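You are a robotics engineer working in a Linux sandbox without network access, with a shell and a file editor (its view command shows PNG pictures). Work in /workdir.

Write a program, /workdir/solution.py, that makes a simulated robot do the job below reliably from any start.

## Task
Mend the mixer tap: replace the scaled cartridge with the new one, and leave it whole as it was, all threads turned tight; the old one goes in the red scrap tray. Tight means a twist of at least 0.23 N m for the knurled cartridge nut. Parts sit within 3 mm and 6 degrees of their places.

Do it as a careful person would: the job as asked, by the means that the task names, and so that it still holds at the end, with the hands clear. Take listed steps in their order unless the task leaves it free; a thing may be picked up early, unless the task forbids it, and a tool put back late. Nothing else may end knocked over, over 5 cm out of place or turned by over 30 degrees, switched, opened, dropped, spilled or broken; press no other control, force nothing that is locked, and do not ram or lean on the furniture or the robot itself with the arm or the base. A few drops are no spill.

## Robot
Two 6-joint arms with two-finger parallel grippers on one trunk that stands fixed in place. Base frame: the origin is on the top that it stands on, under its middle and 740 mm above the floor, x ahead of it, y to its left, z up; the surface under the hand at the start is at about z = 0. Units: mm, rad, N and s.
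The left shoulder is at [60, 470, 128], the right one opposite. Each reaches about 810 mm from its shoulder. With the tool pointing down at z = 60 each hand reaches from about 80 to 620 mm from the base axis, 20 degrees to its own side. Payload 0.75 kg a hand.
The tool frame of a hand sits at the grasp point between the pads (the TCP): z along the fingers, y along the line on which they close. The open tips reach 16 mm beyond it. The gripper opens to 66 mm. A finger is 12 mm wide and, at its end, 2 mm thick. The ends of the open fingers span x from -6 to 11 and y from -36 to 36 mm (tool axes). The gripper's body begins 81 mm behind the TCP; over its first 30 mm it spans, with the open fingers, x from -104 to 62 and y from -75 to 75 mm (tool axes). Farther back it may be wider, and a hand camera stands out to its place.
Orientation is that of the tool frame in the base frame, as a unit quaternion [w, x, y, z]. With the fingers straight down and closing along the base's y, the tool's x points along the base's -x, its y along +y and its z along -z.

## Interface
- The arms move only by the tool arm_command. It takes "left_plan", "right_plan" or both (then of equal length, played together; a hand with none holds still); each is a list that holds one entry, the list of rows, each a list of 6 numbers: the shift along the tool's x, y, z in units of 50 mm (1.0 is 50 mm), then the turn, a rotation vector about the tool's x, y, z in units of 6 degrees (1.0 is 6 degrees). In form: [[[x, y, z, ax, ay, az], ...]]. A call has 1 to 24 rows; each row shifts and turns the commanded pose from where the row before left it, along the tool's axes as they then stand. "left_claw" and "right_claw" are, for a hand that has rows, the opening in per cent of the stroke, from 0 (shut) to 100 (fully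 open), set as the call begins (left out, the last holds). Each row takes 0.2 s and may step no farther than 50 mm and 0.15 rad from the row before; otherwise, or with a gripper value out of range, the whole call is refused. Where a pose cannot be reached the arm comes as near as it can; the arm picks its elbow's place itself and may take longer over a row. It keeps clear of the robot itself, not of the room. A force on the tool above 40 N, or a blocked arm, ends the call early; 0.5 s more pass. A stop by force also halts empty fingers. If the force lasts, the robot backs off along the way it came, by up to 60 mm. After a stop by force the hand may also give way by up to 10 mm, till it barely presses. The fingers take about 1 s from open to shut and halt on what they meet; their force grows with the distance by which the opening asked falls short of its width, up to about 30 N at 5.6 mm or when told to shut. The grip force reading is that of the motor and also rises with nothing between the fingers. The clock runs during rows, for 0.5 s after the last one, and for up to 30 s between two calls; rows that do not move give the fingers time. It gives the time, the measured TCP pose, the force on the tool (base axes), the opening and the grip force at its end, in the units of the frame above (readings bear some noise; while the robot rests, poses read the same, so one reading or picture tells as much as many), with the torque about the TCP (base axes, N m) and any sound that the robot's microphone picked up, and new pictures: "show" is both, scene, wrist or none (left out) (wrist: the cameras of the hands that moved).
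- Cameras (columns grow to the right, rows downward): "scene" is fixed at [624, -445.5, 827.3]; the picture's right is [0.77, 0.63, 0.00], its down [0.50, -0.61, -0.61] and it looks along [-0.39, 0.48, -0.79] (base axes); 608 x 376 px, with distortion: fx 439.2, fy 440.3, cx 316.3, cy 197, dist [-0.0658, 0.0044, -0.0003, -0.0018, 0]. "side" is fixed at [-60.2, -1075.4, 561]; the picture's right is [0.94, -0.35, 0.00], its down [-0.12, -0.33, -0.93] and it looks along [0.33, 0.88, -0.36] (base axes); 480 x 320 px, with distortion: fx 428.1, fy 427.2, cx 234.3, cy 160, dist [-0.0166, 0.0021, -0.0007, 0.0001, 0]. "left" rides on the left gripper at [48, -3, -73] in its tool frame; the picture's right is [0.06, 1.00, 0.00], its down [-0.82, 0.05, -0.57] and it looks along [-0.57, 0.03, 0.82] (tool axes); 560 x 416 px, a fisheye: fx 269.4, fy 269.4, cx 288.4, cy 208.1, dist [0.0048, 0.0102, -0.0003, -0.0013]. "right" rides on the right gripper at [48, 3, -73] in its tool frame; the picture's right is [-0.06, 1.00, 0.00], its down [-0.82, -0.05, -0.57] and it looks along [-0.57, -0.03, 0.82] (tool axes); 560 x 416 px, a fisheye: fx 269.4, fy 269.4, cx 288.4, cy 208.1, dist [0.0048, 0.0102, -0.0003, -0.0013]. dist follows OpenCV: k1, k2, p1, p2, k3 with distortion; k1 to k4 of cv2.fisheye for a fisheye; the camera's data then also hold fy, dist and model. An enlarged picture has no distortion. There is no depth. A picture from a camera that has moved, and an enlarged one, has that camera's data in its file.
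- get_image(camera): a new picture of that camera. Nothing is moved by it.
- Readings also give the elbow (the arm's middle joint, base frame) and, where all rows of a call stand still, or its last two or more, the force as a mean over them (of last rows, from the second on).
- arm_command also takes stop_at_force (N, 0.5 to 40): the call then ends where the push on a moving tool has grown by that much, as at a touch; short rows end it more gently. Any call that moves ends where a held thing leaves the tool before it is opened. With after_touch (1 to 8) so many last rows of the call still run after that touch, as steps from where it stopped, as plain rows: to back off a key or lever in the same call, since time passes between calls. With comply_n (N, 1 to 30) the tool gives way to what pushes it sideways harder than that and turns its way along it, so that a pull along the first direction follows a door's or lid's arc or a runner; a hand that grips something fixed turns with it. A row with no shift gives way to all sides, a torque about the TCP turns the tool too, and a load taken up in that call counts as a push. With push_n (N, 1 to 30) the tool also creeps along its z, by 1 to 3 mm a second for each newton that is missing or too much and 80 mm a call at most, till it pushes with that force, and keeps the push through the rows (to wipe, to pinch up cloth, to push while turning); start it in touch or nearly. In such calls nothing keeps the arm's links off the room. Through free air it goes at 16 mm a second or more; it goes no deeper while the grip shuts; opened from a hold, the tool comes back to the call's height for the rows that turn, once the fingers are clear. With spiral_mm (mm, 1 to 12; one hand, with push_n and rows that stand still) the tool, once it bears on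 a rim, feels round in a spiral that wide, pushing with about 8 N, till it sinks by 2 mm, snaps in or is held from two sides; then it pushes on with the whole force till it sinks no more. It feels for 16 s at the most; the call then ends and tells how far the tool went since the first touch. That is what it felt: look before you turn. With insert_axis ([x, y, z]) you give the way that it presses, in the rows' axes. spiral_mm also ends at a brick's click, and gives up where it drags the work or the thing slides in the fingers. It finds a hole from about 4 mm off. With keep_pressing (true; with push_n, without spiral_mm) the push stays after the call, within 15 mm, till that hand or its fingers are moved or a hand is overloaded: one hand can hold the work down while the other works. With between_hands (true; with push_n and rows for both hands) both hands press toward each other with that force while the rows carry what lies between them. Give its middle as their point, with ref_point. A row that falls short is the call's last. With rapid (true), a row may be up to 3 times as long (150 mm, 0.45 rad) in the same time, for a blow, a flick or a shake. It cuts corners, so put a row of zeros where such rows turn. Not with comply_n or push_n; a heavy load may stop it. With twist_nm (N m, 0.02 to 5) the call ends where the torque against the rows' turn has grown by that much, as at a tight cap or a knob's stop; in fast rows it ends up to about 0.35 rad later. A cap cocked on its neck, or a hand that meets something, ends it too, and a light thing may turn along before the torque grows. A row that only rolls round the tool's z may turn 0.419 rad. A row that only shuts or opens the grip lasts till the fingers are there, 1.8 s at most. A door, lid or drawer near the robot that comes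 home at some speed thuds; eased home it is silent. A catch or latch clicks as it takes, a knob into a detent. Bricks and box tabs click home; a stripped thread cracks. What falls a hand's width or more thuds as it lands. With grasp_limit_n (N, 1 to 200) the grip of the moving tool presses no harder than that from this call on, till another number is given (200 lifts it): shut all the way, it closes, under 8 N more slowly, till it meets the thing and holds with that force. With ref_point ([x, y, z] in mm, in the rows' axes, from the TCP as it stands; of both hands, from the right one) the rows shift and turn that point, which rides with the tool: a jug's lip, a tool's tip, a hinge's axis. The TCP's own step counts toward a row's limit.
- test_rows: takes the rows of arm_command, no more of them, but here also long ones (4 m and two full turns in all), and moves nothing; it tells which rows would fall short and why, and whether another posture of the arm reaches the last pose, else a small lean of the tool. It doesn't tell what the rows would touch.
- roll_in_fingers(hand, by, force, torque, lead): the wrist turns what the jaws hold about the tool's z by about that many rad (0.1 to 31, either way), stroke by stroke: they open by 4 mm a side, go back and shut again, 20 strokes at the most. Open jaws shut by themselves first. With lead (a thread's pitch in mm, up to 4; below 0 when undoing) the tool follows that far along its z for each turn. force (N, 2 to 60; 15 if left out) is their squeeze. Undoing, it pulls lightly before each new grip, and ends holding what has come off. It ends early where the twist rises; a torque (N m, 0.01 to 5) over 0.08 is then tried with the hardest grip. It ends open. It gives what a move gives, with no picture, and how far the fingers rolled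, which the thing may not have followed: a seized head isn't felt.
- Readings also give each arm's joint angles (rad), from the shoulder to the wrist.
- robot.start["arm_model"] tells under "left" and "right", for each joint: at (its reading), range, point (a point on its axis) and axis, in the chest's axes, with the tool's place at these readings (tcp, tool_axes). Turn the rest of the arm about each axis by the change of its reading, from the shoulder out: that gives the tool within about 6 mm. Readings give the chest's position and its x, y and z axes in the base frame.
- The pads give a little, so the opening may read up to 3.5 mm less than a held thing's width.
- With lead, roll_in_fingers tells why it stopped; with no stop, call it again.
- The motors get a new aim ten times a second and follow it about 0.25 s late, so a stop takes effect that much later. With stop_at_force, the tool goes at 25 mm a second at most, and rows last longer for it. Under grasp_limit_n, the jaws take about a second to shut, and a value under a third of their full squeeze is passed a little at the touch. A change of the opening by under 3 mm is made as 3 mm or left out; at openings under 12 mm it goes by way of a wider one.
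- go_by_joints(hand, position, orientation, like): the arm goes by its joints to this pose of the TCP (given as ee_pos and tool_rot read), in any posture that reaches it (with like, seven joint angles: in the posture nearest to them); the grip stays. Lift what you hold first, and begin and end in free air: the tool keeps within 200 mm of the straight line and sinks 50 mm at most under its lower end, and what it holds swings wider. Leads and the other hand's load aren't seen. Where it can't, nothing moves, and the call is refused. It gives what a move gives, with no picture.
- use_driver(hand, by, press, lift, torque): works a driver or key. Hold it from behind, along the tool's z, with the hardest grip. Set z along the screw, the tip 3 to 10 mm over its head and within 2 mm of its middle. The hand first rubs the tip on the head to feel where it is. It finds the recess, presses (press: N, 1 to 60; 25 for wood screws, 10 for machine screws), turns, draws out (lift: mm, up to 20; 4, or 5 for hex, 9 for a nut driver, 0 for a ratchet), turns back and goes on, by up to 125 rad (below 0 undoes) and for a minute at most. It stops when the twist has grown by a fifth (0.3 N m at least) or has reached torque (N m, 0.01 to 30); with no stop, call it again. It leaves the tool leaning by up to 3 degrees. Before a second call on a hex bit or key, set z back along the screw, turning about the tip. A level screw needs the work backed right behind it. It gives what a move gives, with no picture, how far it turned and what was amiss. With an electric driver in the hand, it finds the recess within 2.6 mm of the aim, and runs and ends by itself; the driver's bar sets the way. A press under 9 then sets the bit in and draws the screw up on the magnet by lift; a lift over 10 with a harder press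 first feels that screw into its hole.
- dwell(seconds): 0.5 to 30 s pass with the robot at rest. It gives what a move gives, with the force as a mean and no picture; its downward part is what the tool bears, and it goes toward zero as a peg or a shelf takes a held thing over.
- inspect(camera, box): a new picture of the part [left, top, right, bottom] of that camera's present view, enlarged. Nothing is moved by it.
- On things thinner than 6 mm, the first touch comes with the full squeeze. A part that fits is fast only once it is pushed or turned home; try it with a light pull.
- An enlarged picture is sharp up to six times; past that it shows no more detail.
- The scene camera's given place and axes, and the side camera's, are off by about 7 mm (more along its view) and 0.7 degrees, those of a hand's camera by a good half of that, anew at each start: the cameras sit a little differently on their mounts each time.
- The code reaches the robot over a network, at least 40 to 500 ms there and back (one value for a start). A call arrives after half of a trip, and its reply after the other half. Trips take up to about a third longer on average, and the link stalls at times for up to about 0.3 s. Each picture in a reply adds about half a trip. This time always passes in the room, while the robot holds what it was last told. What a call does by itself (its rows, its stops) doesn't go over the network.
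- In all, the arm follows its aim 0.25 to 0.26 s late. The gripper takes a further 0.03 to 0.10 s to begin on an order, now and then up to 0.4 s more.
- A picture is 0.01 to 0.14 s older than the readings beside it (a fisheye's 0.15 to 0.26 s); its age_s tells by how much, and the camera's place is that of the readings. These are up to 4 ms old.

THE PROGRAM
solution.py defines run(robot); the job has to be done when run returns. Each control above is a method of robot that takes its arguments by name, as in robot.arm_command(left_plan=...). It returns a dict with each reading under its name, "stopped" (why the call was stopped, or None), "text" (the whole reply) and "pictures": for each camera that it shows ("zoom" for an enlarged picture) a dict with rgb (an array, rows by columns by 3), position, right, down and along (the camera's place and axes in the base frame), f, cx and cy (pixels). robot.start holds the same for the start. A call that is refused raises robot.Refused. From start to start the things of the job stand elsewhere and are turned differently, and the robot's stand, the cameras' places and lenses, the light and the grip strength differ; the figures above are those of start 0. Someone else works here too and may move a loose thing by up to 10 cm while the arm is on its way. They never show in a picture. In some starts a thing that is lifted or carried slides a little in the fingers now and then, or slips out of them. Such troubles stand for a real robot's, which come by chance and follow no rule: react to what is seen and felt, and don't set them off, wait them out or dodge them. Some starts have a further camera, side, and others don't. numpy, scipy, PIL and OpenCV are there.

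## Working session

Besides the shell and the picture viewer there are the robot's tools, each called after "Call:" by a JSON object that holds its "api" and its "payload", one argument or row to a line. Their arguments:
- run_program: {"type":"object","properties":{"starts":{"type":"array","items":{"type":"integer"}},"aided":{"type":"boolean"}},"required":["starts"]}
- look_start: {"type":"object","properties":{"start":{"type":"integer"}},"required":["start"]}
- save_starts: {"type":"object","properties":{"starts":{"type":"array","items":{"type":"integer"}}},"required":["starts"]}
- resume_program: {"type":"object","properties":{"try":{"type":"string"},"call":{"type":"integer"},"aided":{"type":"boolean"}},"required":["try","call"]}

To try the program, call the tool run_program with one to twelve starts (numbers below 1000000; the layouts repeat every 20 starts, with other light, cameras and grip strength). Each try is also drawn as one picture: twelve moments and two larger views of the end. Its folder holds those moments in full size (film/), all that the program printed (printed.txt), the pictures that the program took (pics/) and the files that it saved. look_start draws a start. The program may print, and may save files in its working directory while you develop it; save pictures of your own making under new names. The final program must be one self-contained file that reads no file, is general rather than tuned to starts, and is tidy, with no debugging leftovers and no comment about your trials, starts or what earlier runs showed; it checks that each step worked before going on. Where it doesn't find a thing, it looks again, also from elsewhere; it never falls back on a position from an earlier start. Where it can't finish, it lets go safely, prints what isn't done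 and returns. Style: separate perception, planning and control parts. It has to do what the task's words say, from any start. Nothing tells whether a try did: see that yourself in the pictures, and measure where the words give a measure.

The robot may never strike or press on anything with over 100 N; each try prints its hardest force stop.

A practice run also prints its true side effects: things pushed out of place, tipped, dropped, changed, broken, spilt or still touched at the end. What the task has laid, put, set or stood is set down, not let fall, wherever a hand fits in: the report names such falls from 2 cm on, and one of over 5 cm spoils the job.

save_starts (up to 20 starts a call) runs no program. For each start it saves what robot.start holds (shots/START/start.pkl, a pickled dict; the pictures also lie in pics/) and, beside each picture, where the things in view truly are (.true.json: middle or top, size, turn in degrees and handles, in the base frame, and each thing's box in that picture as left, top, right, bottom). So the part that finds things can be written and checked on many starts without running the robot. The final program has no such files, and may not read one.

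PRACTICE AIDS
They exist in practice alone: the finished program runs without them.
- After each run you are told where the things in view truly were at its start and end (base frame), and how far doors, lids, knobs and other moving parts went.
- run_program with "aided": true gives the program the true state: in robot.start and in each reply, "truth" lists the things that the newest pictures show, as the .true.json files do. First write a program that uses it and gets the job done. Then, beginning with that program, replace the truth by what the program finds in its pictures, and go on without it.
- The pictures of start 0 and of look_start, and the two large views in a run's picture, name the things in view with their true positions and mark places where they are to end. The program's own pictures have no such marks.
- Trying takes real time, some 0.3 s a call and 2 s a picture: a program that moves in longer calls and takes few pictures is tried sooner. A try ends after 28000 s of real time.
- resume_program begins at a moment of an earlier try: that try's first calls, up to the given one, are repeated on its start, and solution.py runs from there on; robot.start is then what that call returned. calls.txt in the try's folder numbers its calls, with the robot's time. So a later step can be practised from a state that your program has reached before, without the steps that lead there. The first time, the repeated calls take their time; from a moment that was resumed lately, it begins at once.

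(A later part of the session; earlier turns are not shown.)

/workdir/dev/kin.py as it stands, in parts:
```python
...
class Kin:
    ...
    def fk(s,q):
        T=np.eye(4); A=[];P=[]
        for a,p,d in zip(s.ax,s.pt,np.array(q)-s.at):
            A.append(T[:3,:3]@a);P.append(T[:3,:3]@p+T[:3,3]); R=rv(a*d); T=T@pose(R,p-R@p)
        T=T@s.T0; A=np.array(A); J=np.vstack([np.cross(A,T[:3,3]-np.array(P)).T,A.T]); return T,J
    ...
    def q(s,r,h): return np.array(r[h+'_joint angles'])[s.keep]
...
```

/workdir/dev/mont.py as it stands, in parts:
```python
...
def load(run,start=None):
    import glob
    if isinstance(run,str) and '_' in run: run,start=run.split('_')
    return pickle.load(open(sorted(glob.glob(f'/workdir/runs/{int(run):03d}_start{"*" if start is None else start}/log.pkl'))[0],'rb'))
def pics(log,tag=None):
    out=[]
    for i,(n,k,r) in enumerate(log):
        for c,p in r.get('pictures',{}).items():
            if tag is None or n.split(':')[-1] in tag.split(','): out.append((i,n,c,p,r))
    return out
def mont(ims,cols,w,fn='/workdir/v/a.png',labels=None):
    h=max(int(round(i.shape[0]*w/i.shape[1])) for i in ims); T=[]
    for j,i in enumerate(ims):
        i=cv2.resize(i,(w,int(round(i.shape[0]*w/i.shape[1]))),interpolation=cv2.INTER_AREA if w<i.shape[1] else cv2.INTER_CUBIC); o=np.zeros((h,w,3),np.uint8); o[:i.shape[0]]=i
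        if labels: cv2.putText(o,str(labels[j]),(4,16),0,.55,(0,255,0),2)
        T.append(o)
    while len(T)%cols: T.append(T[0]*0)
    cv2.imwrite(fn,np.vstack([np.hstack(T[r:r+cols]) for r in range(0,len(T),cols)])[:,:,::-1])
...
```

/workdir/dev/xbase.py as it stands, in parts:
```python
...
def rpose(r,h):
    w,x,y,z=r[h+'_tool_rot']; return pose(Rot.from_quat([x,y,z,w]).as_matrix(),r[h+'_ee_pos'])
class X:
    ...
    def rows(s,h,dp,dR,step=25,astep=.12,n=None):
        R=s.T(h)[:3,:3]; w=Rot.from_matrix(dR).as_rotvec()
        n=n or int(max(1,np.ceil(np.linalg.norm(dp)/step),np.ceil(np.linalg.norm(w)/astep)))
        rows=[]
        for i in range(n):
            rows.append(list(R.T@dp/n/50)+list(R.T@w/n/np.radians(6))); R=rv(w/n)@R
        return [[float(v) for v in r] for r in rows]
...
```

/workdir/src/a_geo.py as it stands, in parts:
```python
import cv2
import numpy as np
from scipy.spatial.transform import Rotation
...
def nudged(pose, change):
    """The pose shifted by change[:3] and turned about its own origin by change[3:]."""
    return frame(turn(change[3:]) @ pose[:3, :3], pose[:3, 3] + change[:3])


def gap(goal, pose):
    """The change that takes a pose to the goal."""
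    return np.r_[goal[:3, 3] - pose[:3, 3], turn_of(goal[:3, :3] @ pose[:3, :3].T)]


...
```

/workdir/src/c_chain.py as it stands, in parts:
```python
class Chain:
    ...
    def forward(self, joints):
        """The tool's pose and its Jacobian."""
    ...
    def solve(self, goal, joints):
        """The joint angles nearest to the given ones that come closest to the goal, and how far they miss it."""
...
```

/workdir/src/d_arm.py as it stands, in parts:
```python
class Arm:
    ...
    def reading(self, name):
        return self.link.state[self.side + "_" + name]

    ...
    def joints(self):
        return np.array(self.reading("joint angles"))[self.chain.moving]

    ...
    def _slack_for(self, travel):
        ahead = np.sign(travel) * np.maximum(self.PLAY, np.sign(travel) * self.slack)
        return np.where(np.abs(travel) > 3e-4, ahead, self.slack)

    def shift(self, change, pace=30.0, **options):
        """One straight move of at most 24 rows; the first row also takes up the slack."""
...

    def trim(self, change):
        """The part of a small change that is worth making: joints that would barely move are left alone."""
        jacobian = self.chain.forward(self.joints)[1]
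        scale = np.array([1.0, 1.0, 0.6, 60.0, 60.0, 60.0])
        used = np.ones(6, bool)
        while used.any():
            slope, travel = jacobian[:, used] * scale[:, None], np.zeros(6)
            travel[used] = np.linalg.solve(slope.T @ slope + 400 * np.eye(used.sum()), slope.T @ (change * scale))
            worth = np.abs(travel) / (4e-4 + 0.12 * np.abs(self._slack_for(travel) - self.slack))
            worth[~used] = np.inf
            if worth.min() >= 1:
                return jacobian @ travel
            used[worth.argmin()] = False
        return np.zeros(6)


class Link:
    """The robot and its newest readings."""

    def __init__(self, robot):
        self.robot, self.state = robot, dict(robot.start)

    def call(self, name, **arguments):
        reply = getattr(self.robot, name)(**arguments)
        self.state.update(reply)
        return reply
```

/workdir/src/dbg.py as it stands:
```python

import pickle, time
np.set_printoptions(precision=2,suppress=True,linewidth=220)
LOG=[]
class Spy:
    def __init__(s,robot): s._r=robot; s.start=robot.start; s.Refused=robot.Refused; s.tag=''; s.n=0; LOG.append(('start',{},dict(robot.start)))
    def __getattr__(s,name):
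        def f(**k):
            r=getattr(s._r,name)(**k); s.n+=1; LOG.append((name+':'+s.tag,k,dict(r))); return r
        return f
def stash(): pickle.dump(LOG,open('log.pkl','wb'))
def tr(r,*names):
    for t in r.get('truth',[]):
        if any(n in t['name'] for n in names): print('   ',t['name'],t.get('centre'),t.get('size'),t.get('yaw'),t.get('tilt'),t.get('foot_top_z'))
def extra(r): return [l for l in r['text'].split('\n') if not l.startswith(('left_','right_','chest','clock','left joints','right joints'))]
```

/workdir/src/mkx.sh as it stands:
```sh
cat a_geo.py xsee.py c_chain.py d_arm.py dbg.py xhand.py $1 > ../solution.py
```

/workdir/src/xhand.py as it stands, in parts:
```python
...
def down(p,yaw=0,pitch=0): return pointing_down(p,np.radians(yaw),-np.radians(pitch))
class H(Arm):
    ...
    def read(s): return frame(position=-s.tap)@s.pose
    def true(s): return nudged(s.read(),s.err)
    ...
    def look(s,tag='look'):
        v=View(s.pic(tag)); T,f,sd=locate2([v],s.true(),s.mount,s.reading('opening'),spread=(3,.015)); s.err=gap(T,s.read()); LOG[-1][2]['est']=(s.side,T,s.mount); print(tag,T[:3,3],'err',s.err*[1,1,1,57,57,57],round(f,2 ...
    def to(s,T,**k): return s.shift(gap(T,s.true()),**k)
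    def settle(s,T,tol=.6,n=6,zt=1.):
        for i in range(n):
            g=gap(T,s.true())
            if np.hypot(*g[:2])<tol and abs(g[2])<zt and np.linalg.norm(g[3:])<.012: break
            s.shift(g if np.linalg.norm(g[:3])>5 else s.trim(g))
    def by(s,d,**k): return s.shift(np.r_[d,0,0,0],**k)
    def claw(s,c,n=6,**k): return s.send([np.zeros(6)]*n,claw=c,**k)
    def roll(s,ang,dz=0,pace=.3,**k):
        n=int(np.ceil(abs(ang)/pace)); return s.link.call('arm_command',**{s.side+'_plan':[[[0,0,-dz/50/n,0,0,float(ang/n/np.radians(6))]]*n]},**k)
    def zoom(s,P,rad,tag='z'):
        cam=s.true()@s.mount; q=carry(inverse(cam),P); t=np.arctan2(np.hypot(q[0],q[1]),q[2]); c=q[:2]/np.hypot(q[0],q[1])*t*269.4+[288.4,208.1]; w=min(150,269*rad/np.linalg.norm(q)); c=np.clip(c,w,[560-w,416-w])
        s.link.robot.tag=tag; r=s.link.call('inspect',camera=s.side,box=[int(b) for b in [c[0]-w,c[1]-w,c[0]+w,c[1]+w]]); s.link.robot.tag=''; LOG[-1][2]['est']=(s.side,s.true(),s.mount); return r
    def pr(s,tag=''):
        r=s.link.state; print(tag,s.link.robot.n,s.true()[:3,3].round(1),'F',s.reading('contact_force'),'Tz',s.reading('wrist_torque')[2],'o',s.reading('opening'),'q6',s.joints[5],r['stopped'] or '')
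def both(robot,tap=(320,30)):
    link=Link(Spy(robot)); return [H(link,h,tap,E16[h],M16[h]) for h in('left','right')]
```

Call:
{"api": "resume_program", "payload": {
  "try": "014_start16",
  "call": 173,
  "aided": true
}}

```text
start 16: the program ran to its end; ended at 305 s after 77 calls; force stops 0; side effects: mixer worn is still touched; picture: runs/015_start16/film.png
truly, at the start (base frame, mm): new cartridge middle [317.0, 202.0, 38.0], turned -78.0 degrees; cartridge cover middle [320.0, 30.0, 124.0], turned -90.0 degrees; mixer lever middle [291.0, 30.0, 156.0], turned -90.0 degrees; mixer scrap top [255.0, -175.0, 13.0], turned -90.0 degrees; basin mixer tap middle [292.0, 30.0, 63.0], turned -90.0 degrees; red scrap tray middle [255.0, -175.0, 20.0], turned -90.0 degrees; grey work board middle [310.0, 30.0, 11.0], turned -90.0 degrees; tap leaflet middle [591.0, 32.0, 133.0], turned -90.0 degrees
truly, at the end (base frame, mm): new cartridge middle [317.0, 202.0, 38.0], turned -78.0 degrees; cartridge cover middle [222.0, 157.0, 26.0], turned -95.0 degrees; knurled cartridge nut middle [362.0, 158.0, 22.0], turned -86.0 degrees; mixer lever middle [237.0, 310.0, 20.0], turned -89.0 degrees; scaled cartridge middle [317.0, 31.0, 148.0], turned -90.0 degrees; mixer scrap top [255.0, -175.0, 13.0], turned -90.0 degrees; basin mixer tap middle [292.0, 30.0, 63.0], turned -90.0 degrees; red scrap tray middle [255.0, -175.0, 20.0], turned -90.0 degrees; grey work board middle [310.0, 30.0, 11.0], turned -90.0 degrees; tap leaflet middle [591.0, 32.0, 133.0], turned -90.0 degrees
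 180.75] err [-0.56  2.6   4.05 -1.57  2.14 -0.78] 0.98
(-2.2, 0) 39 [ -0.2   0.4 180.8] F [3.5, -5.7, -3.4] Tz -0.07 o 6.9 q6 1.058 
  end 40 [  0.    0.4 178.7] F [5.7, -10.6, 4.5] Tz 0.03 o 6.9 q6 1.061 stopped in row 2 (left hand): the force on the tool changed by as much as was asked; the commanded pose now lies on the row's line, as far along as the tool got
    scaled cartridge [318.0, 30.0, 148.0] [25.0, 25.0, 58.0] -90.0 1 [119.0, 177.0]
    basin mixer tap [292.0, 30.0, 63.0] [150.0, 167.0, 108.0] -90.0 0 [9.0, 117.0]
look [  2.    -2.42 180.96] err [-0.7   2.58  4.06 -1.61  2.05 -0.81] 0.97
(0, -2.2) 50 [  2.   -2.4 181. ] F [4.2, -7.5, -2.9] Tz 0.0 o 6.9 q6 1.068 
  end 51 [  2.5  -3.3 178.5] F [3.1, -4.2, -0.4] Tz -0.03 o 6.9 q6 1.066 stopped in row 3 (left hand): the force on the tool changed by as much as was asked; the commanded pose now lies on the row's line, as far along as the tool got
    scaled cartridge [321.0, 26.0, 148.0] [25.0, 25.0, 58.0] -90.0 1 [118.0, 177.0]
    basin mixer tap [292.0, 30.0, 63.0] [150.0, 167.0, 108.0] -90.0 0 [9.0, 117.0]
look [  3.04   5.12 178.32] err [-0.56  2.42  3.82 -1.6   2.15 -0.77] 0.99
(0, 3) 62 [  3.    5.1 178.3] F [11.6, -18.6, 3.8] Tz 0.02 o 6.9 q6 1.058 
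['the left tool went since the first touch: [-4.6, -1.3, -13.6]', 'stopped in row 3 (left hand): it sank and bears again, or is held from two sides; the commanded pose is now the measured one']
  end 63 [ -1.4   3.8 163.1] F [-1.8, 2.6, -3.2] Tz 0.0 o 6.9 q6 1.042 stopped in row 3 (left hand): it sank and bears again, or is held from two sides; the commanded pose is now the measured one
    scaled cartridge [318.0, 32.0, 133.0] [25.0, 25.0, 58.0] -91.0 7 [103.0, 164.0]
    basin mixer tap [292.0, 30.0, 63.0] [150.0, 167.0, 108.0] -90.0 0 [9.0, 117.0]
look [  3.55  -1.21 180.18] err [-1.65  2.39  3.88 -1.53  1.8  -0.82] 0.99
(3, 0) 74 [  3.5  -1.2 180.2] F [10.5, -16.9, 2.5] Tz 0.01 o 6.9 q6 1.059 
['the left tool went since the first touch: [-6.3, 1.2, -16.2]', 'stopped in row 3 (left hand): it sank and bears again, or is held from two sides; the commanded pose is now the measured one']
  end 75 [ -3.    0.7 159.4] F [7.7, -12.3, 9.2] Tz 0.03 o 6.9 q6 1.079 stopped in row 3 (left hand): it sank and bears again, or is held from two sides; the commanded pose is now the measured one
    scaled cartridge [318.0, 30.0, 131.0] [25.0, 25.0, 58.0] -90.0 6 [101.0, 161.0]
    basin mixer tap [292.0, 30.0, 63.0] [150.0, 167.0, 108.0] -90.0 0 [9.0, 117.0]
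```

```bash
cd /workdir/dev; head -17 ../runs/015_start16/printed.txt | cut -c1-150 | grep -v basin; python3 - <<'E'
from mont import *
P=pics(load(15),'h')[:4]+pics(load(15),'z')[:3]+pics(load(15),'z')[-1:]
mont([p[3]['rgb'] for p in P],4,400,labels=[p[0] for p in P])
E
```

```text
look [ -40.09 -149.59  148.77] err [-1.69  8.51 -1.03 -0.16  2.25 -2.79] 0.98
look [  2.71   0.11 200.95] err [-0.79  2.61  3.85 -1.62  2.01 -0.92] 0.96
look [  2.28  -0.13 181.66] err [-0.52  2.37  3.86 -1.56  2.09 -0.83] 0.97
(0, 0) 7 [  2.3  -0.1 181.7] F [11.4, -21.3, 5.2] Tz 0.04 o 6.9 q6 1.068 
  end 8 [  2.1   0.2 160.7] F [10.3, -18.9, 5.0] Tz -0.02 o 6.9 q6 1.068 
    scaled cartridge [320.0, 30.0, 130.0] [25.0, 25.0, 58.0] -90.0 1 [101.0, 159.0]
look [  1.98   0.11 180.51] err [-0.42  2.41  3.91 -1.54  2.02 -0.71] 0.97
(1.2, 0) 19 [  2.    0.1 180.5] F [-8.9, 14.0, -5.3] Tz 0.01 o 6.9 q6 1.058 
  end 20 [  2.7  -0.5 174.2] F [9.1, -16.1, 4.7] Tz -0.04 o 6.9 q6 1.056 stopped in row 2 (left hand): the force on the tool changed by as much as was
    scaled cartridge [321.0, 30.0, 144.0] [25.0, 25.0, 58.0] -90.0 1 [114.0, 173.0]
look [  1.92   0.93 181.17] err [-0.68  2.43  3.77 -1.59  2.14 -0.75] 0.97
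(0, 1.2) 27 [  1.9   0.9 181.2] F [10.9, -19.1, 4.3] Tz 0.02 o 6.9 q6 1.065 
  end 28 [  0.8   0.6 179.4] F [6.4, -10.7, 5.0] Tz -0.01 o 6.9 q6 1.063 stopped in row 3 (left hand): the force on the tool changed by as much as was
    scaled cartridge [319.0, 30.0, 149.0] [25.0, 25.0, 58.0] -90.0 1 [120.0, 178.0]
```

View /workdir/v/a.png

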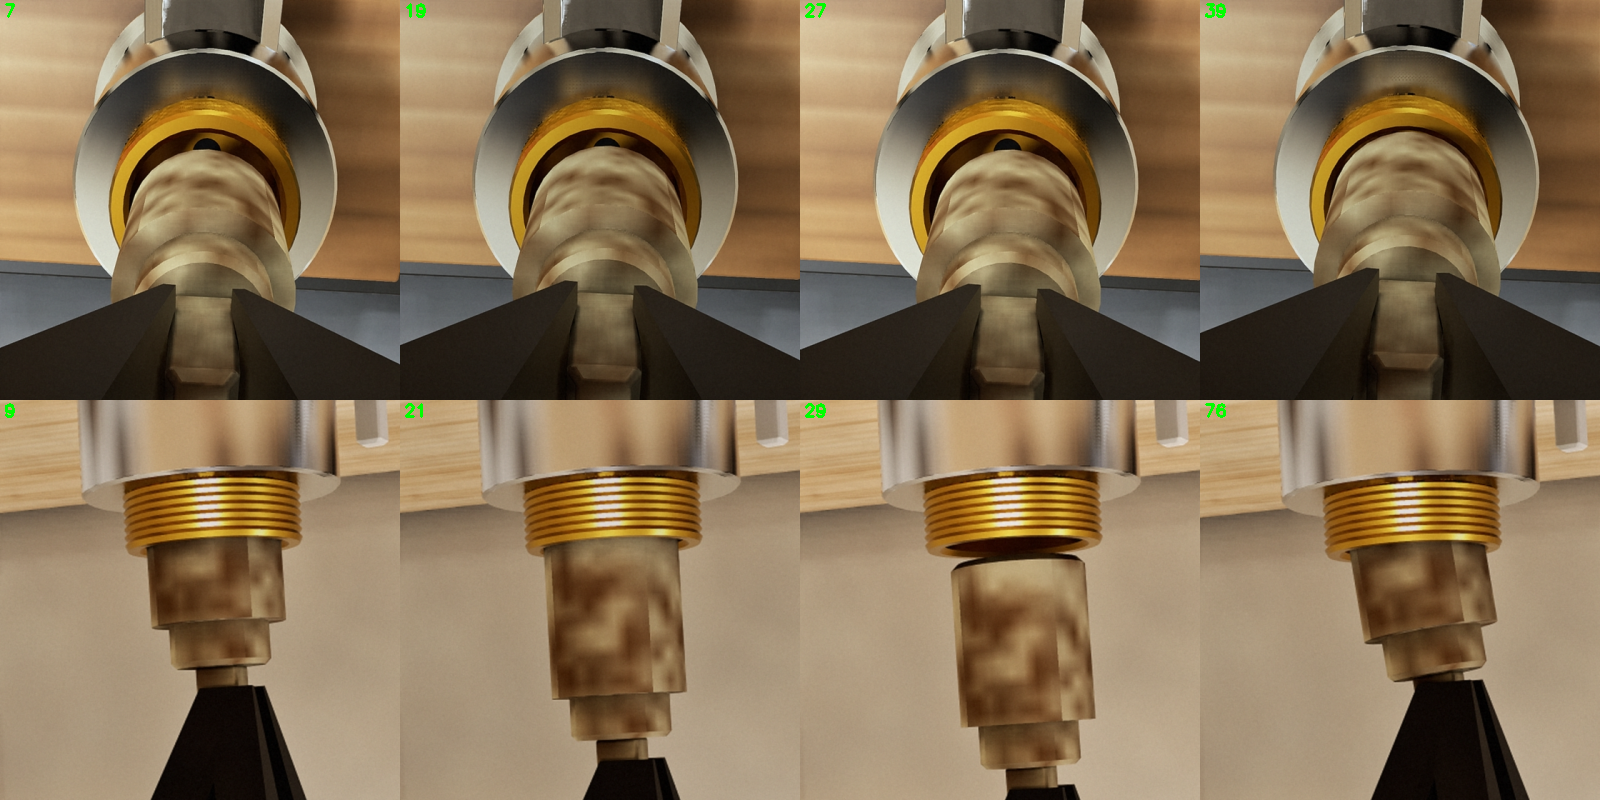

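```bash
cd /workdir/dev; python3 - <<'E'
from kin import *
from mont import *
L=load(15); h='left'; K=Kin(load(11,16)[0][2],h); prev=L[0][2]
for i,(n,k,r) in enumerate(L):
    if h+'_plan' in k:
        if 10<=i<=17 or 53<=i<=60 or 65<=i<=72:
            R=rpose(prev,h)[:3,:3]; rows=np.array(k[h+'_plan'][0]).sum(0); T,J=K.fk(K.q(prev,h)); c=np.r_[R@rows[:3]*50,R@rows[3:]*np.radians(6)]
            M=rpose(r,h);P=rpose(prev,h); m=np.r_[M[:3,3]-P[:3,3],Rot.from_matrix(M[:3,:3]@P[:3,:3].T).as_rotvec()]
            print(i,len(k[h+'_plan'][0]),'cmd',c[:3].round(1),np.round(np.linalg.solve(J,c)*1e3)[:5],'got',m[:3].round(1),np.round(np.linalg.solve(J,m)*1e3)[:5],r['left_contact_force'])
        prev=r
print(K.q(prev,h)); print(J[:3].round())
E
```

```text
10 6 cmd [ 1.3  0.2 19.9] [  -0.   26. -110.   -6.  105.] got [-0.7  0.5 29.3] [  0.  -0. -97.   1.  96.] [-7.7, 14.8, -5.4]
11 1 cmd [ 2.6 -0.2  0. ] [ -4.  12. -20.  -1.  12.] got [ 1.3 -1.7  0. ] [  0.  20. -35.  -2.  22.] [-9.1, 17.0, -7.2]
12 1 cmd [-0.7  1.6  0.6] [ -3. -38.  64.   6. -51.] got [  1.    0.9 -10.4] [ -4. -13.  58.   4. -47.] [11.6, -21.2, 5.0]
13 1 cmd [-1.4  0.8  1.5] [ 4. -3.  0. -6.  6.] got [0.2 0.8 0.2] [-1. -1.  1. -1.  1.] [7.0, -10.7, -1.6]
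14 1 cmd [-0.3 -1.3  2.6] [ 2. -1. -6. -1. -0.] got [-0.8  0.2  0.4] [ 2. -1.  0. -1.  2.] [3.2, -5.5, -3.4]
15 1 cmd [ 0.6 -1.7  0.9] [ 1. -1. -2. -0. -8.] got [ 0.2 -1.1  3.2] [ 3. -5. -2. -5. -5.] [5.0, -9.5, -0.7]
16 1 cmd [ -0.1   1.2 -15.5] [-4. 26.  7.  8.  6.] got [-1.6 -0.4 -1.4] [-0.  2.  1.  9.  2.] [-6.1, 11.1, -3.5]
17 1 cmd [ 2.1  1.2 -1. ] [-2.  2.  0. -8. -0.] got [ 0.2  0.7 -1.5] [-1.  3.  0. -1.  3.] [-8.9, 14.0, -5.3]
53 3 cmd [ 0.6 -0.2  6.7] [ -0.  18. -54.  -2.  46.] got [-0.5  1.   7.9] [ -0.  -1. -25.  -0.  26.] [-7.0, 11.9, -7.0]
54 1 cmd [-0.8  8.  18.2] [ -6. -51.  27.  -2.   1.] got [ 1.6  4.9 11.1] [ -7. -26.   9.  -1.   3.] [9.8, -17.1, 3.1]
55 1 cmd [ -2.1  -1.2 -16.5] [  5.  -1.  57.  -1. -43.] got [ -0.3   1.  -13.9] [ -1.  -2.  51.   1. -34.] [11.6, -18.1, 4.3]
56 1 cmd [-1.3 -0.5 -2.5] [ 3.  3.  4. -2. -2.] got [-0.9 -0.4 -4. ] [  3.  -0.  14.  -4. -11.] [9.8, -14.2, 2.5]
57 1 cmd [-1.1 -0.6  3.1] [  0.   0. -11.   6.   9.] got [-1.4  0.6  1.3] [ 2.  1. -6. -1. 11.] [0.8, 1.6, -6.0]
58 1 cmd [ 2.5 -1.   0.1] [-4.  1. -3.  3. -8.] got [-0.7 -1.9  2.1] [ 0. -2. -4.  8. -3.] [1.4, -3.7, -1.4]
59 1 cmd [ 1.9  2.4 -3.7] [-2.  0. 13. -9. -5.] got [ 2.4  1.  -0.8] [-4. -1.  4. -3. -5.] [4.1, -7.2, -1.0]
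60 1 cmd [-2.3  0.4  0. ] [ 4.  0. -0. -0.  8.] got [ 0.2  2.4 -3.6] [-0. -2. 15. -6. -3.] [11.6, -18.6, 3.8]
65 6 cmd [ 0.5 -0.8 17.5] [  0.  23. -97.   0.  95.] got [-0.1  0.  19.8] [ -0.  16. -94.   1.  96.] [-8.1, 14.1, -5.5]
66 1 cmd [ 8.  -2.9  7. ] [  -7.   60. -126.  -11.   93.] got [ 6.5 -4.3  7.1] [  -4.   58. -122.   -9.   87.] [-8.9, 15.4, -6.9]
67 1 cmd [-0.6  1.5  0.6] [  0. -28.  46.  -2. -36.] got [ 1.   0.6 -9.6] [ -1.   1.  31.  -2. -24.] [12.0, -20.5, 4.2]
68 1 cmd [-1.9  0.6 12. ] [  3. -26.   5.   0.  -3.] got [-0.8  0.8  8.8] [  1. -22.   9.   0.  -7.] [7.7, -12.7, 0.5]
69 1 cmd [  0.3  -1.9 -19.6] [ 1. 36.  3.  0. -1.] got [ 0.5 -0.3 -1.3] [ 0.  2.  0. -3. -2.] [1.0, -1.4, 3.1]
70 1 cmd [-2.  -0.1 -6.9] [ 1. 12.  2.  7.  6.] got [-0.7 -0.2 -9.8] [ 0. 18.  2.  2.  5.] [-6.9, 12.3, -4.2]
71 1 cmd [ 0.5 -1.4 16.3] [ -0. -27.  -8.   1.  -7.] got [-0.5 -1.2  0.9] [ 0.  0. -4.  5. -1.] [1.1, -2.2, -4.2]
72 1 cmd [0.6 2.  0.3] [ 0. -5.  8. -8. -0.] got [ 0.1 -0.4  1.1] [-1. -1. -3.  2. -0.] [10.5, -16.9, 2.5]
[ 1.06  0.58  0.91 -0.05  1.66  1.07]
[[-443.   24.  -82. -171. -100.   -0.]
 [-265.  -41.  143.  -99.  173.    0.]
 [  -0. -516. -296.   -8.    2.    0.]]
```

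```bash
cd /workdir/src
python3 - <<'E'
s=open('d_arm.py').read()
a=s.index("    def trim(self"); b=s.index("class Link")
s=s[:a]+'''    def trim(self, change, tolerance=(0.3, 0.3, 1.5, 0.015, 0.015, 0.015)):
        """The part of a small change that is worth making, seeing that a joint which turns back lands less surely."""
        jacobian = self.chain.forward(self.joints)[1]
        slope, wanted = jacobian / np.array(tolerance)[:, None], change / tolerance
        options = []
        for used in itertools.product((0, 1), repeat=6):
            part = slope * used
            travel = np.linalg.solve(part.T @ part + 100 * np.eye(6), part.T @ wanted)
            doubt = 0.12 * self.PLAY * used + 0.25 * np.abs(self._slack_for(travel) - self.slack)
            options.append((np.sum((part @ travel - wanted) ** 2) + np.sum((slope * doubt) ** 2), tuple(travel)))
        return jacobian @ min(options)[1]


'''+s[b:]
open('d_arm.py','w').write(s)
s=open('a_geo.py').read().replace("import cv2\n","import itertools\n\nimport cv2\n"); open('a_geo.py','w').write(s)
s=open('xhand.py').read()
s=s.replace("    def by(s,","""    def sink(s,T,step=4.,tol=.6,quiet=False):
        o=[]
        for i in range(14):
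            g=gap(T,s.true()); o.append('%.1f/%.0f/%.1f'%(np.hypot(*g[:2]),-g[2],57*np.linalg.norm(g[3:])))
            if g[2]>-1 and (np.hypot(*g[:2])<tol or i>9): break
            g[2]=np.clip(g[2],-step,0); s.shift(s.trim(g),pace=2)
        if not quiet: print('sink',' '.join(o))
    def by(s,""")
open('xhand.py','w').write(s)
E
cat > e12.py <<'E'
def run(robot):
    L,R=both(robot)
    try:
        L.look(); L.to(down([50,40,215],0)); L.to(down([80,200,215],0)); L.to(down([80,200,95],0)); L.sink(down([80,200,71],0)); L.by([0,0,-3]); L.claw(60); L.by([0,0,40])
        P=np.array([-3,172.,0]); yaw=12
        for y in (-78,102,12):
            L.to(down(P+[0,0,110],y)); L.look(); r=L.zoom(P+[0,0,45],35,'h')
        tr(r,'new','scaled'); a=np.radians(yaw); o=2*np.array([np.cos(a),np.sin(a),0])
        L.to(down(P+o+[0,0,90],yaw),claw=45); L.sink(down(P+o+[0,0,66],yaw)); L.claw(0); L.pr('stem')
        L.by([0,0,125]); L.to(down([2,0,205],0)); L.look(); L.zoom([0,0,130],35,'h'); L.sink(down([2,0,180],0)); L.look(); L.zoom([0,0,125],30,'h')
        L.sink(down([2,0,159],0),tol=3); L.pr('in'); L.claw(50); L.by([0,0,30]); tr(R.zoom([0,0,135],35),'new')
        N=np.array([42,128.,0]); L.to(down(N+[0,0,195],-60),claw=100); L.to(down(N+[0,0,65],-60)); L.look(); tr(L.zoom(N+[0,0,25],35,'h'),'nut'); L.sink(down(N+[0,0,34],-60)); L.claw(0); L.pr('nut')
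        L.by([0,0,160]); L.to(down([0,0,195],-60)); L.look(); L.zoom([0,0,150],45,'h'); L.sink(down([0,0,160],-60)); L.look(); L.zoom([0,0,135],40,'h'); tr(R.zoom([0,0,135],35),'nut')
    finally: stash()
E
sh mkx.sh e12.py
```

```text
(no output)
```

Call:
{"api": "resume_program", "payload": {
  "try": "014_start16",
  "call": 173,
  "aided": true
}}

```text
start 16: the program ran to its end; ended at 316 s after 87 calls; force stops 0; side effects: mixer nut is still touched; picture: runs/016_start16/film.png
truly, at the start (base frame, mm): new cartridge middle [317.0, 202.0, 38.0], turned -78.0 degrees; cartridge cover middle [320.0, 30.0, 124.0], turned -90.0 degrees; mixer lever middle [291.0, 30.0, 156.0], turned -90.0 degrees; mixer scrap top [255.0, -175.0, 13.0], turned -90.0 degrees; basin mixer tap middle [292.0, 30.0, 63.0], turned -90.0 degrees; red scrap tray middle [255.0, -175.0, 20.0], turned -90.0 degrees; grey work board middle [310.0, 30.0, 11.0], turned -90.0 degrees; tap leaflet middle [591.0, 32.0, 133.0], turned -90.0 degrees
truly, at the end (base frame, mm): new cartridge middle [320.0, 30.0, 130.0], turned -90.0 degrees; cartridge cover middle [222.0, 157.0, 26.0], turned -95.0 degrees; knurled cartridge nut middle [318.0, 32.0, 150.0], turned -85.0 degrees; mixer lever middle [237.0, 310.0, 20.0], turned -89.0 degrees; scaled cartridge middle [399.0, 227.0, 38.0], turned -89.0 degrees; basin mixer tap middle [292.0, 30.0, 63.0], turned -90.0 degrees; red scrap tray middle [255.0, -175.0, 20.0], turned -90.0 degrees; grey work board middle [310.0, 30.0, 11.0], turned -90.0 degrees; tap leaflet middle [591.0, 32.0, 133.0], turned -90.0 degrees
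look [  2.69   0.15 200.95] err [-0.81  2.75  3.95 -1.51  2.02 -0.92] 0.96
sink 1.4/26/0.5 0.8/21/0.4 0.8/18/0.5 0.6/14/0.3 0.4/11/0.3 0.1/6/0.2 0.0/3/0.5 0.2/1/0.2
look [ -3.12 170.31 112.3 ] err [-2.02  2.61  2.9  -1.61  1.76  0.34] 0.95
look [ -2.12 169.31 112.04] err [-1.52 -0.49  3.64 -1.53  1.27  0.45] 0.99
look [ -3.39 172.96 107.9 ] err [-2.39 -0.04  3.3  -1.63  1.37  0.56] 0.95
    new cartridge [317.0, 202.0, 38.0] [25.0, 25.0, 58.0] -78.0 0 [9.0, 67.0]
    scaled cartridge [399.0, 227.0, 38.0] [25.0, 25.0, 58.0] -89.0 0 [9.0, 67.0]
sink 1.4/23/0.5 0.4/20/0.5 0.8/17/0.7 0.4/13/1.1 0.2/9/1.6 0.4/7/2.0 0.6/2/1.9 0.6/-2/1.5
stem 32 [ -1.  172.6  63.5] F [-2.0, 0.7, 0.5] Tz -0.03 o 17.2 q6 1.04 
look [  2.33   1.45 206.97] err [-0.97  2.55  4.37 -1.69  1.96 -0.94] 0.94
sink 1.5/27/1.5 1.6/24/0.5 1.5/21/0.9 0.6/18/1.0 0.9/15/1.3 1.6/1/1.3 0.2/-4/1.2
look [  2.64  -0.24 176.01] err [-0.46  2.46  3.91 -1.59  2.13 -0.7 ] 0.99
sink 0.7/17/1.3 0.3/14/0.6 0.8/12/0.5 0.8/11/0.6 0.8/11/1.1 1.1/7/1.2 0.9/3/1.1 1.0/1/1.0 1.6/-2/0.8
in 52 [  3.1   1.2 157.2] F [4.4, -6.0, 3.9] Tz 0.04 o 17.2 q6 1.059 
    new cartridge [320.0, 30.0, 130.0] [25.0, 25.0, 58.0] -90.0 0 [101.0, 159.0]
look [ 43.17 126.46  66.5 ] err [-2.13  1.76  3.3  -1.63  1.84  0.52] 0.97
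    knurled cartridge nut [362.0, 158.0, 22.0] [41.0, 40.0, 26.0] -86.0 0 [9.0, 35.0]
sink 1.9/32/1.3 0.6/28/0.2 1.0/23/0.5 0.5/19/0.6 0.1/15/0.7 0.1/10/0.4 0.5/7/0.4 0.6/4/0.4 1.1/-2/0.5 1.2/-2/0.5 0.7/-2/0.4
nut 70 [ 42.5 127.1  32. ] F [-3.6, 2.1, 4.4] Tz 0.04 o 39.3 q6 -0.216 
look [  0.37   1.38 199.57] err [-0.53  2.58  5.07 -1.41  2.28 -0.79] 0.93
sink 1.4/40/1.9 1.6/36/0.9 0.5/31/1.4 0.6/27/1.9 0.3/22/1.9 0.8/19/1.9 0.1/17/2.1 0.9/10/2.7 0.6/7/0.9 0.3/2/0.4 0.3/1/0.4
look [ -0.49   0.36 160.09] err [-0.89  2.66  4.59 -1.36  2.25 -0.5 ] 0.99
    knurled cartridge nut [318.0, 32.0, 150.0] [41.0, 40.0, 26.0] -85.0 0 [137.0, 163.0]
```

```bash
cd /workdir/dev; python3 mont.py 16 h,z 5 350; tail -2 ../runs/016_start16/calls.txt
```

```text
259 315.4 s inspect
260 315.8 s inspect
```

View /workdir/v/a.png

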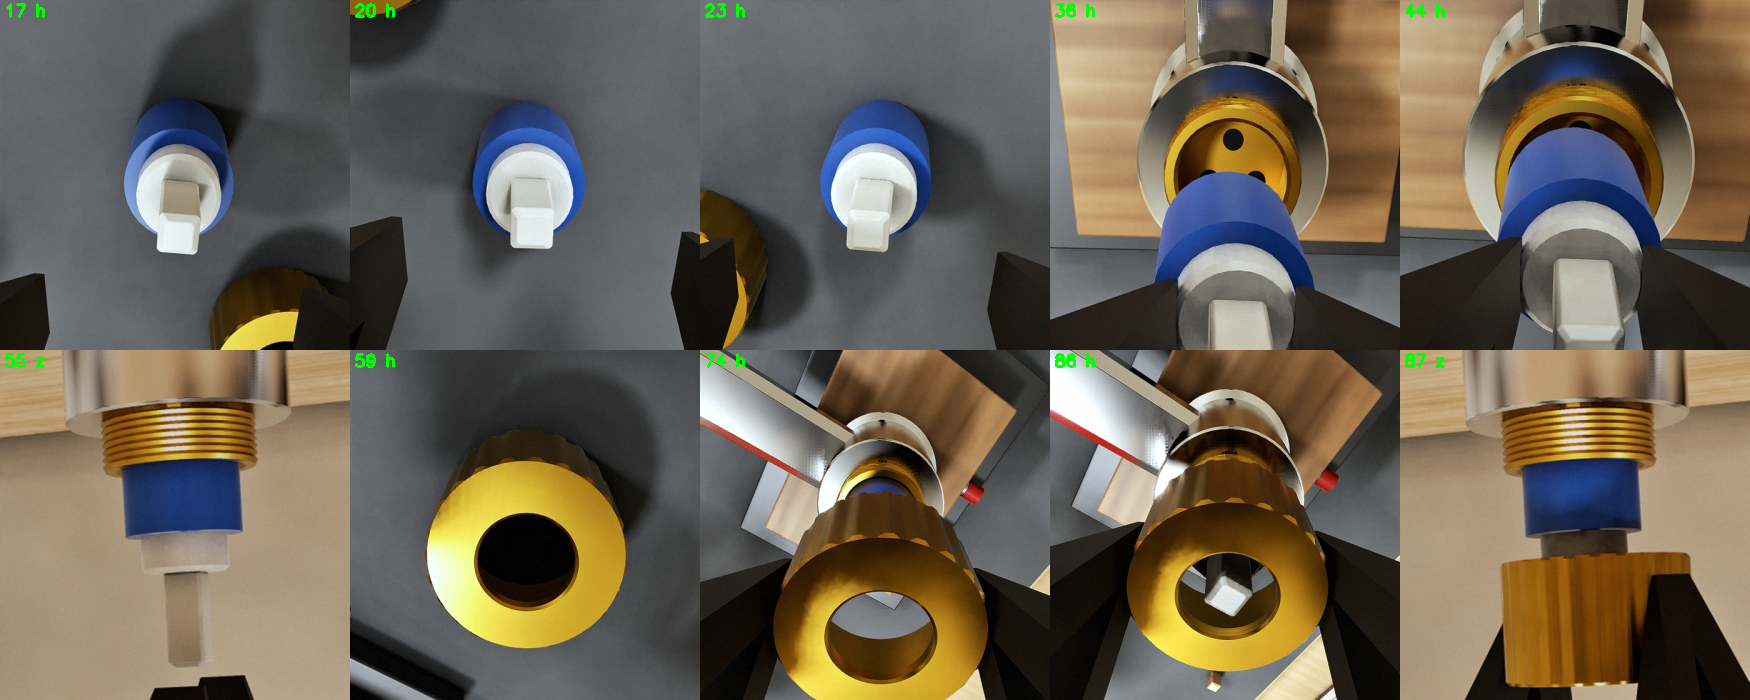

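```bash
cd /workdir/src
cat > e13.py <<'E'
def run(robot):
    L,R=both(robot)
    try:
        L.look(); L.sink(down([.8,-1.4,152],-60)); L.zoom([0,0,140],30,'h'); L.sink(down([.8,-1.4,138],-60),tol=3); L.pr(); tr(R.zoom([0,0,125],35),'nut')
        L.by([0,0,-6],pace=1.5); L.pr(); tr(R.zoom([0,0,125],35),'nut','new')
        for k in range(5):
            L.claw(78); L.roll(L.joints[5]-2.7,pace=.4); L.settle(nudged(L.true(),np.r_[-L.true()[:2,3]+[.5,-.8],133-L.true()[2,3],0,0,0]),zt=2.5,tol=1,n=3); L.claw(0); L.pr('grip')
            for j in range(2):
                r=L.roll(2.7,-.64,twist_nm=.35); L.pr()
                if r['stopped']: break
            tr(R.zoom([0,0,125],35),'nut','new','basin')
            if r['stopped']: print(extra(r)); break
    finally: stash()
E
sh mkx.sh e13.py
```

```text
(no output)
```

Call:
{"api": "resume_program", "payload": {
  "try": "016_start16",
  "call": 260,
  "aided": true
}}

```text
start 16: the program ran to its end; ended at 392 s after 46 calls; force stops 0; side effects: mixer nut is still touched; picture: runs/017_start16/film.png
truly, at the start (base frame, mm): new cartridge middle [317.0, 202.0, 38.0], turned -78.0 degrees; cartridge cover middle [320.0, 30.0, 124.0], turned -90.0 degrees; mixer lever middle [291.0, 30.0, 156.0], turned -90.0 degrees; mixer scrap top [255.0, -175.0, 13.0], turned -90.0 degrees; basin mixer tap middle [292.0, 30.0, 63.0], turned -90.0 degrees; red scrap tray middle [255.0, -175.0, 20.0], turned -90.0 degrees; grey work board middle [310.0, 30.0, 11.0], turned -90.0 degrees; tap leaflet middle [591.0, 32.0, 133.0], turned -90.0 degrees
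truly, at the end (base frame, mm): new cartridge middle [319.0, 28.0, 130.0], turned -90.0 degrees; cartridge cover middle [222.0, 157.0, 26.0], turned -95.0 degrees; knurled cartridge nut middle [318.0, 28.0, 121.0], turned -97.0 degrees; mixer lever middle [237.0, 310.0, 20.0], turned -89.0 degrees; scaled cartridge middle [399.0, 227.0, 38.0], turned -89.0 degrees; basin mixer tap middle [290.0, 27.0, 63.0], turned -88.0 degrees; grey work board middle [310.0, 30.0, 11.0], turned -90.0 degrees; red scrap tray middle [255.0, -175.0, 20.0], turned -90.0 degrees; tap leaflet middle [591.0, 32.0, 133.0], turned -90.0 degrees
9 1.2/8/1.1 0.5/4/1.1 0.6/1/1.0
 11 [  0.7  -0.8 139. ] F [0.8, -1.1, 4.6] Tz 0.03 o 39.3 q6 0.009 
    knurled cartridge nut [320.0, 29.0, 129.0] [41.0, 40.0, 26.0] -86.0 1 [115.0, 142.0]
 13 [  0.6  -0.3 135.7] F [1.9, -4.4, 9.9] Tz -0.04 o 39.3 q6 0.009 
    new cartridge [320.0, 30.0, 130.0] [25.0, 25.0, 58.0] -92.0 0 [101.0, 159.0]
    knurled cartridge nut [320.0, 30.0, 126.0] [41.0, 40.0, 26.0] -86.0 0 [113.0, 139.0]
grip 20 [  0.2  -0.8 129.2] F [8.0, -12.8, 1.2] Tz 0.05 o 39.3 q6 2.691 
 21 [ -0.3   2.2 128.3] F [6.3, -10.6, 2.4] Tz 0.06 o 39.3 q6 0.007 
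 22 [  1.5   0.  128. ] F [1.5, -3.1, 0.1] Tz 0.07 o 39.3 q6 -2.697 
    new cartridge [320.0, 30.0, 130.0] [25.0, 25.0, 58.0] -92.0 0 [101.0, 159.0]
    knurled cartridge nut [320.0, 30.0, 124.0] [41.0, 40.0, 26.0] -35.0 0 [111.0, 137.0]
    basin mixer tap [292.0, 30.0, 63.0] [150.0, 167.0, 108.0] -90.0 0 [9.0, 117.0]
grip 27 [  0.3  -1.3 132. ] F [-6.6, 10.5, -4.5] Tz -0.04 o 39.3 q6 2.695 
 28 [ -0.6   2.  131.8] F [-2.3, 2.7, 0.7] Tz 0.06 o 39.3 q6 0.007 
 29 [  1.8  -0.2 131.1] F [2.7, -5.1, 1.0] Tz 0.03 o 39.3 q6 -2.69 
    new cartridge [321.0, 30.0, 130.0] [25.0, 25.0, 58.0] -92.0 0 [101.0, 159.0]
    knurled cartridge nut [320.0, 30.0, 123.0] [41.0, 40.0, 26.0] 17.0 0 [110.0, 136.0]
    basin mixer tap [292.0, 30.0, 63.0] [150.0, 167.0, 108.0] -90.0 0 [9.0, 117.0]
grip 34 [  0.4  -1.6 133.5] F [-4.6, 8.4, -0.4] Tz -0.05 o 39.3 q6 2.7 
 35 [ -0.7   2.5 132.8] F [-1.7, 3.9, 1.2] Tz 0.05 o 39.3 q6 0.009 
 36 [  2.2  -0.6 132.5] F [3.7, -6.0, 0.0] Tz 0.03 o 39.3 q6 -2.693 
    new cartridge [321.0, 30.0, 130.0] [25.0, 25.0, 58.0] -92.0 0 [101.0, 159.0]
    knurled cartridge nut [320.0, 30.0, 122.0] [41.0, 40.0, 26.0] 69.0 0 [109.0, 135.0]
    basin mixer tap [292.0, 30.0, 63.0] [150.0, 167.0, 108.0] -90.0 0 [9.0, 117.0]
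grip 43 [  0.6   1.  132.2] F [3.9, -6.8, 1.2] Tz 0.06 o 39.3 q6 2.684 
 44 [  0.7   0.7 132. ] F [-0.5, 0.3, 1.0] Tz 0.09 o 39.3 q6 0.0 
 45 [ -2.6   4.2 131.2] F [0.5, -0.1, 6.7] Tz -0.53 o 38.9 q6 -0.319 stopped in row 3 (left hand): the torque grew by the amount asked; the commanded pose is now the measured one
    new cartridge [319.0, 28.0, 130.0] [25.0, 25.0, 58.0] -90.0 0 [101.0, 159.0]
    knurled cartridge nut [318.0, 28.0, 121.0] [41.0, 40.0, 26.0] -97.0 0 [108.0, 134.0]
    basin mixer tap [290.0, 27.0, 63.0] [150.0, 167.0, 108.0] -88.0 0 [9.0, 117.0]
['stopped in row 3 (left hand): the torque grew by the amount asked; the commanded pose is now the measured one']
```

```bash
cd /workdir/src
cat > e14.py <<'E'
def run(robot):
    L,R=both(robot); A=np.array([-1.3,-1.7,0])
    def on(P,z,yaw,o=2.5): a=np.radians(yaw); return down(np.array(P)+[o*np.cos(a),o*np.sin(a),z],yaw)
    try:
        L.claw(80); L.to(on(A,150,-20)); L.sink(on(A,133,-20),quiet=True); L.claw(0); L.pr('grip')
        for i in range(10):
            L.roll(.04,pace=.02,ref_point=[2.5,0,0]); print(L.true()[:2,3].round(1),L.reading('wrist_torque')[2],L.joints[5],L.reading('opening'),end='|')
        print(); tr(R.zoom([0,0,125],35),'nut','new','basin')
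        L.claw(100); L.to(on(A,200,0)); C=[-98,127.,0]; L.to(on(C,200,0)); L.to(on(C,70,0)); L.look(); L.zoom(np.add(C,[0,0,30]),40,'h'); L.sink(on(C,42,0),quiet=True); L.claw(0); L.pr('cover')
        L.by([0,0,165]); L.to(on(A,205,0)); L.look(); L.sink(on(A,170,0),quiet=True); L.zoom([0,0,150],40,'h'); tr(R.zoom([0,0,135],40),'cover'); L.sink(on(A,140,0),tol=3); L.pr(); L.claw(100); L.by([0,0,50]); tr(R.zoom([0,0,135],40),'cover','basin'); L.zoom([0,0,140],40,'h')
        V=[-54,280.,0]; L.to(on(V,200,0)); L.to(on(V,65,0)); L.look(); tr(L.zoom(np.add(V,[-20,0,30]),65,'h'),'lever'); L.sink(on(V,31,1),quiet=True); L.claw(0); L.pr('lever')
        L.by([0,0,175]); L.to(on(A,210,0)); L.look(); L.sink(on(A,188,0),quiet=True); L.zoom([0,0,170],45,'h'); tr(R.zoom([0,0,160],40),'lever','new')
    finally: stash()
E
sh mkx.sh e14.py
```

```text
(no output)
```

Call:
{"api": "resume_program", "payload": {
  "try": "017_start16",
  "call": 306,
  "aided": true
}}

```text
start 16: the program ran to its end; ended at 513 s after 95 calls; force stops 0; side effects: mixer lever is still touched; picture: runs/018_start16/film.png
truly, at the start (base frame, mm): new cartridge middle [317.0, 202.0, 38.0], turned -78.0 degrees; cartridge cover middle [320.0, 30.0, 124.0], turned -90.0 degrees; mixer lever middle [291.0, 30.0, 156.0], turned -90.0 degrees; mixer scrap top [255.0, -175.0, 13.0], turned -90.0 degrees; basin mixer tap middle [292.0, 30.0, 63.0], turned -90.0 degrees; red scrap tray middle [255.0, -175.0, 20.0], turned -90.0 degrees; grey work board middle [310.0, 30.0, 11.0], turned -90.0 degrees; tap leaflet middle [591.0, 32.0, 133.0], turned -90.0 degrees
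truly, at the end (base frame, mm): new cartridge middle [320.0, 27.0, 130.0], turned -92.0 degrees; cartridge cover middle [320.0, 28.0, 124.0], turned -119.0 degrees; mixer lever middle [291.0, 25.0, 176.0], turned -91.0 degrees; scaled cartridge middle [399.0, 227.0, 38.0], turned -89.0 degrees; mixer scrap top [255.0, -175.0, 13.0], turned -90.0 degrees; red scrap tray middle [255.0, -175.0, 20.0], turned -90.0 degrees; basin mixer tap middle [291.0, 27.0, 63.0], turned -90.0 degrees; grey work board middle [310.0, 30.0, 11.0], turned -90.0 degrees; tap leaflet middle [591.0, 32.0, 133.0], turned -90.0 degrees
grip 8 [  0.9  -2.2 132.6] F [7.9, -13.0, 0.0] Tz -0.01 o 39.3 q6 0.726 
[ 0.9 -2.2] 0.32 0.726 39.3|[ 0.7 -2.1] 0.53 0.712 39.3|[ 0.4 -2.1] 0.66 0.688 39.3|[-0.1 -1.6] 0.74 0.654 39.3|[-0.6 -1.5] 0.87 0.621 39.6|[-1.4 -1.2] 0.76 0.572 39.9|[-1.8 -0.9] 0.66 0.527 39.9|[-2.5 -0.4] 0.55 0.469 39.9|[-2.3  0.5] 0.32 0.414 39.6|[-2.   0.9] 0.38 0.374 39.3|
    new cartridge [320.0, 28.0, 130.0] [25.0, 25.0, 58.0] -91.0 0 [101.0, 159.0]
    knurled cartridge nut [320.0, 28.0, 121.0] [41.0, 40.0, 26.0] -101.0 0 [108.0, 134.0]
    basin mixer tap [292.0, 27.0, 63.0] [150.0, 167.0, 108.0] -89.0 0 [9.0, 117.0]
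look [-97.81 124.11  69.58] err [-3.41 -0.49  4.48 -1.54  2.16  0.51] 0.95
cover 33 [-95.7 126.7  41.7] F [-3.1, 5.5, 3.7] Tz -0.01 o 46.9 q6 1.117 
look [  4.73   2.77 207.18] err [-0.67  5.37  4.38 -1.89  1.99 -1.09] 0.85
    cartridge cover [317.0, 26.0, 151.0] [48.0, 48.0, 34.0] -95.0 2 [133.0, 169.0]
sink 0.9/26/0.6 0.4/26/0.5 0.1/26/0.8 0.1/26/1.1 0.5/26/1.5 0.4/25/1.7 0.3/25/2.4 0.3/25/2.5 0.7/24/2.7 1.1/23/2.9 1.9/12/1.3 1.6/12/0.9 1.4/12/0.7 1.6/12/0.7
 62 [  0.4  -3.  151.7] F [-4.4, 6.0, 30.3] Tz -0.03 o 45.9 q6 1.08 
    cartridge cover [314.0, 25.0, 143.0] [48.0, 48.0, 34.0] -104.0 22 [115.0, 172.0]
    basin mixer tap [292.0, 27.0, 63.0] [150.0, 167.0, 108.0] -89.0 0 [9.0, 117.0]
look [-51.96 275.09  62.5 ] err [-1.56  1.49  1.   -1.77  1.44  0.83] 0.92
    mixer lever [237.0, 310.0, 20.0] [40.0, 98.0, 22.0] -89.0 0 [9.0, 31.0]
lever 80 [-52.2 279.8  30.1] F [0.6, 1.1, 5.4] Tz -0.07 o 38.9 q6 0.714 
look [  1.34  -0.14 211.62] err [-0.96  6.16  4.32 -1.85  1.91 -1.3 ] 0.86
    new cartridge [320.0, 27.0, 130.0] [25.0, 25.0, 58.0] -92.0 0 [101.0, 159.0]
    mixer lever [291.0, 25.0, 176.0] [40.0, 98.0, 22.0] -91.0 1 [165.0, 188.0]
```

```bash
cd /workdir/dev; python3 mont.py 18 h,z 5 350; tail -2 ../runs/018_start16/calls.txt
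```

```text
400 512.7 s inspect
401 513.1 s inspect
```

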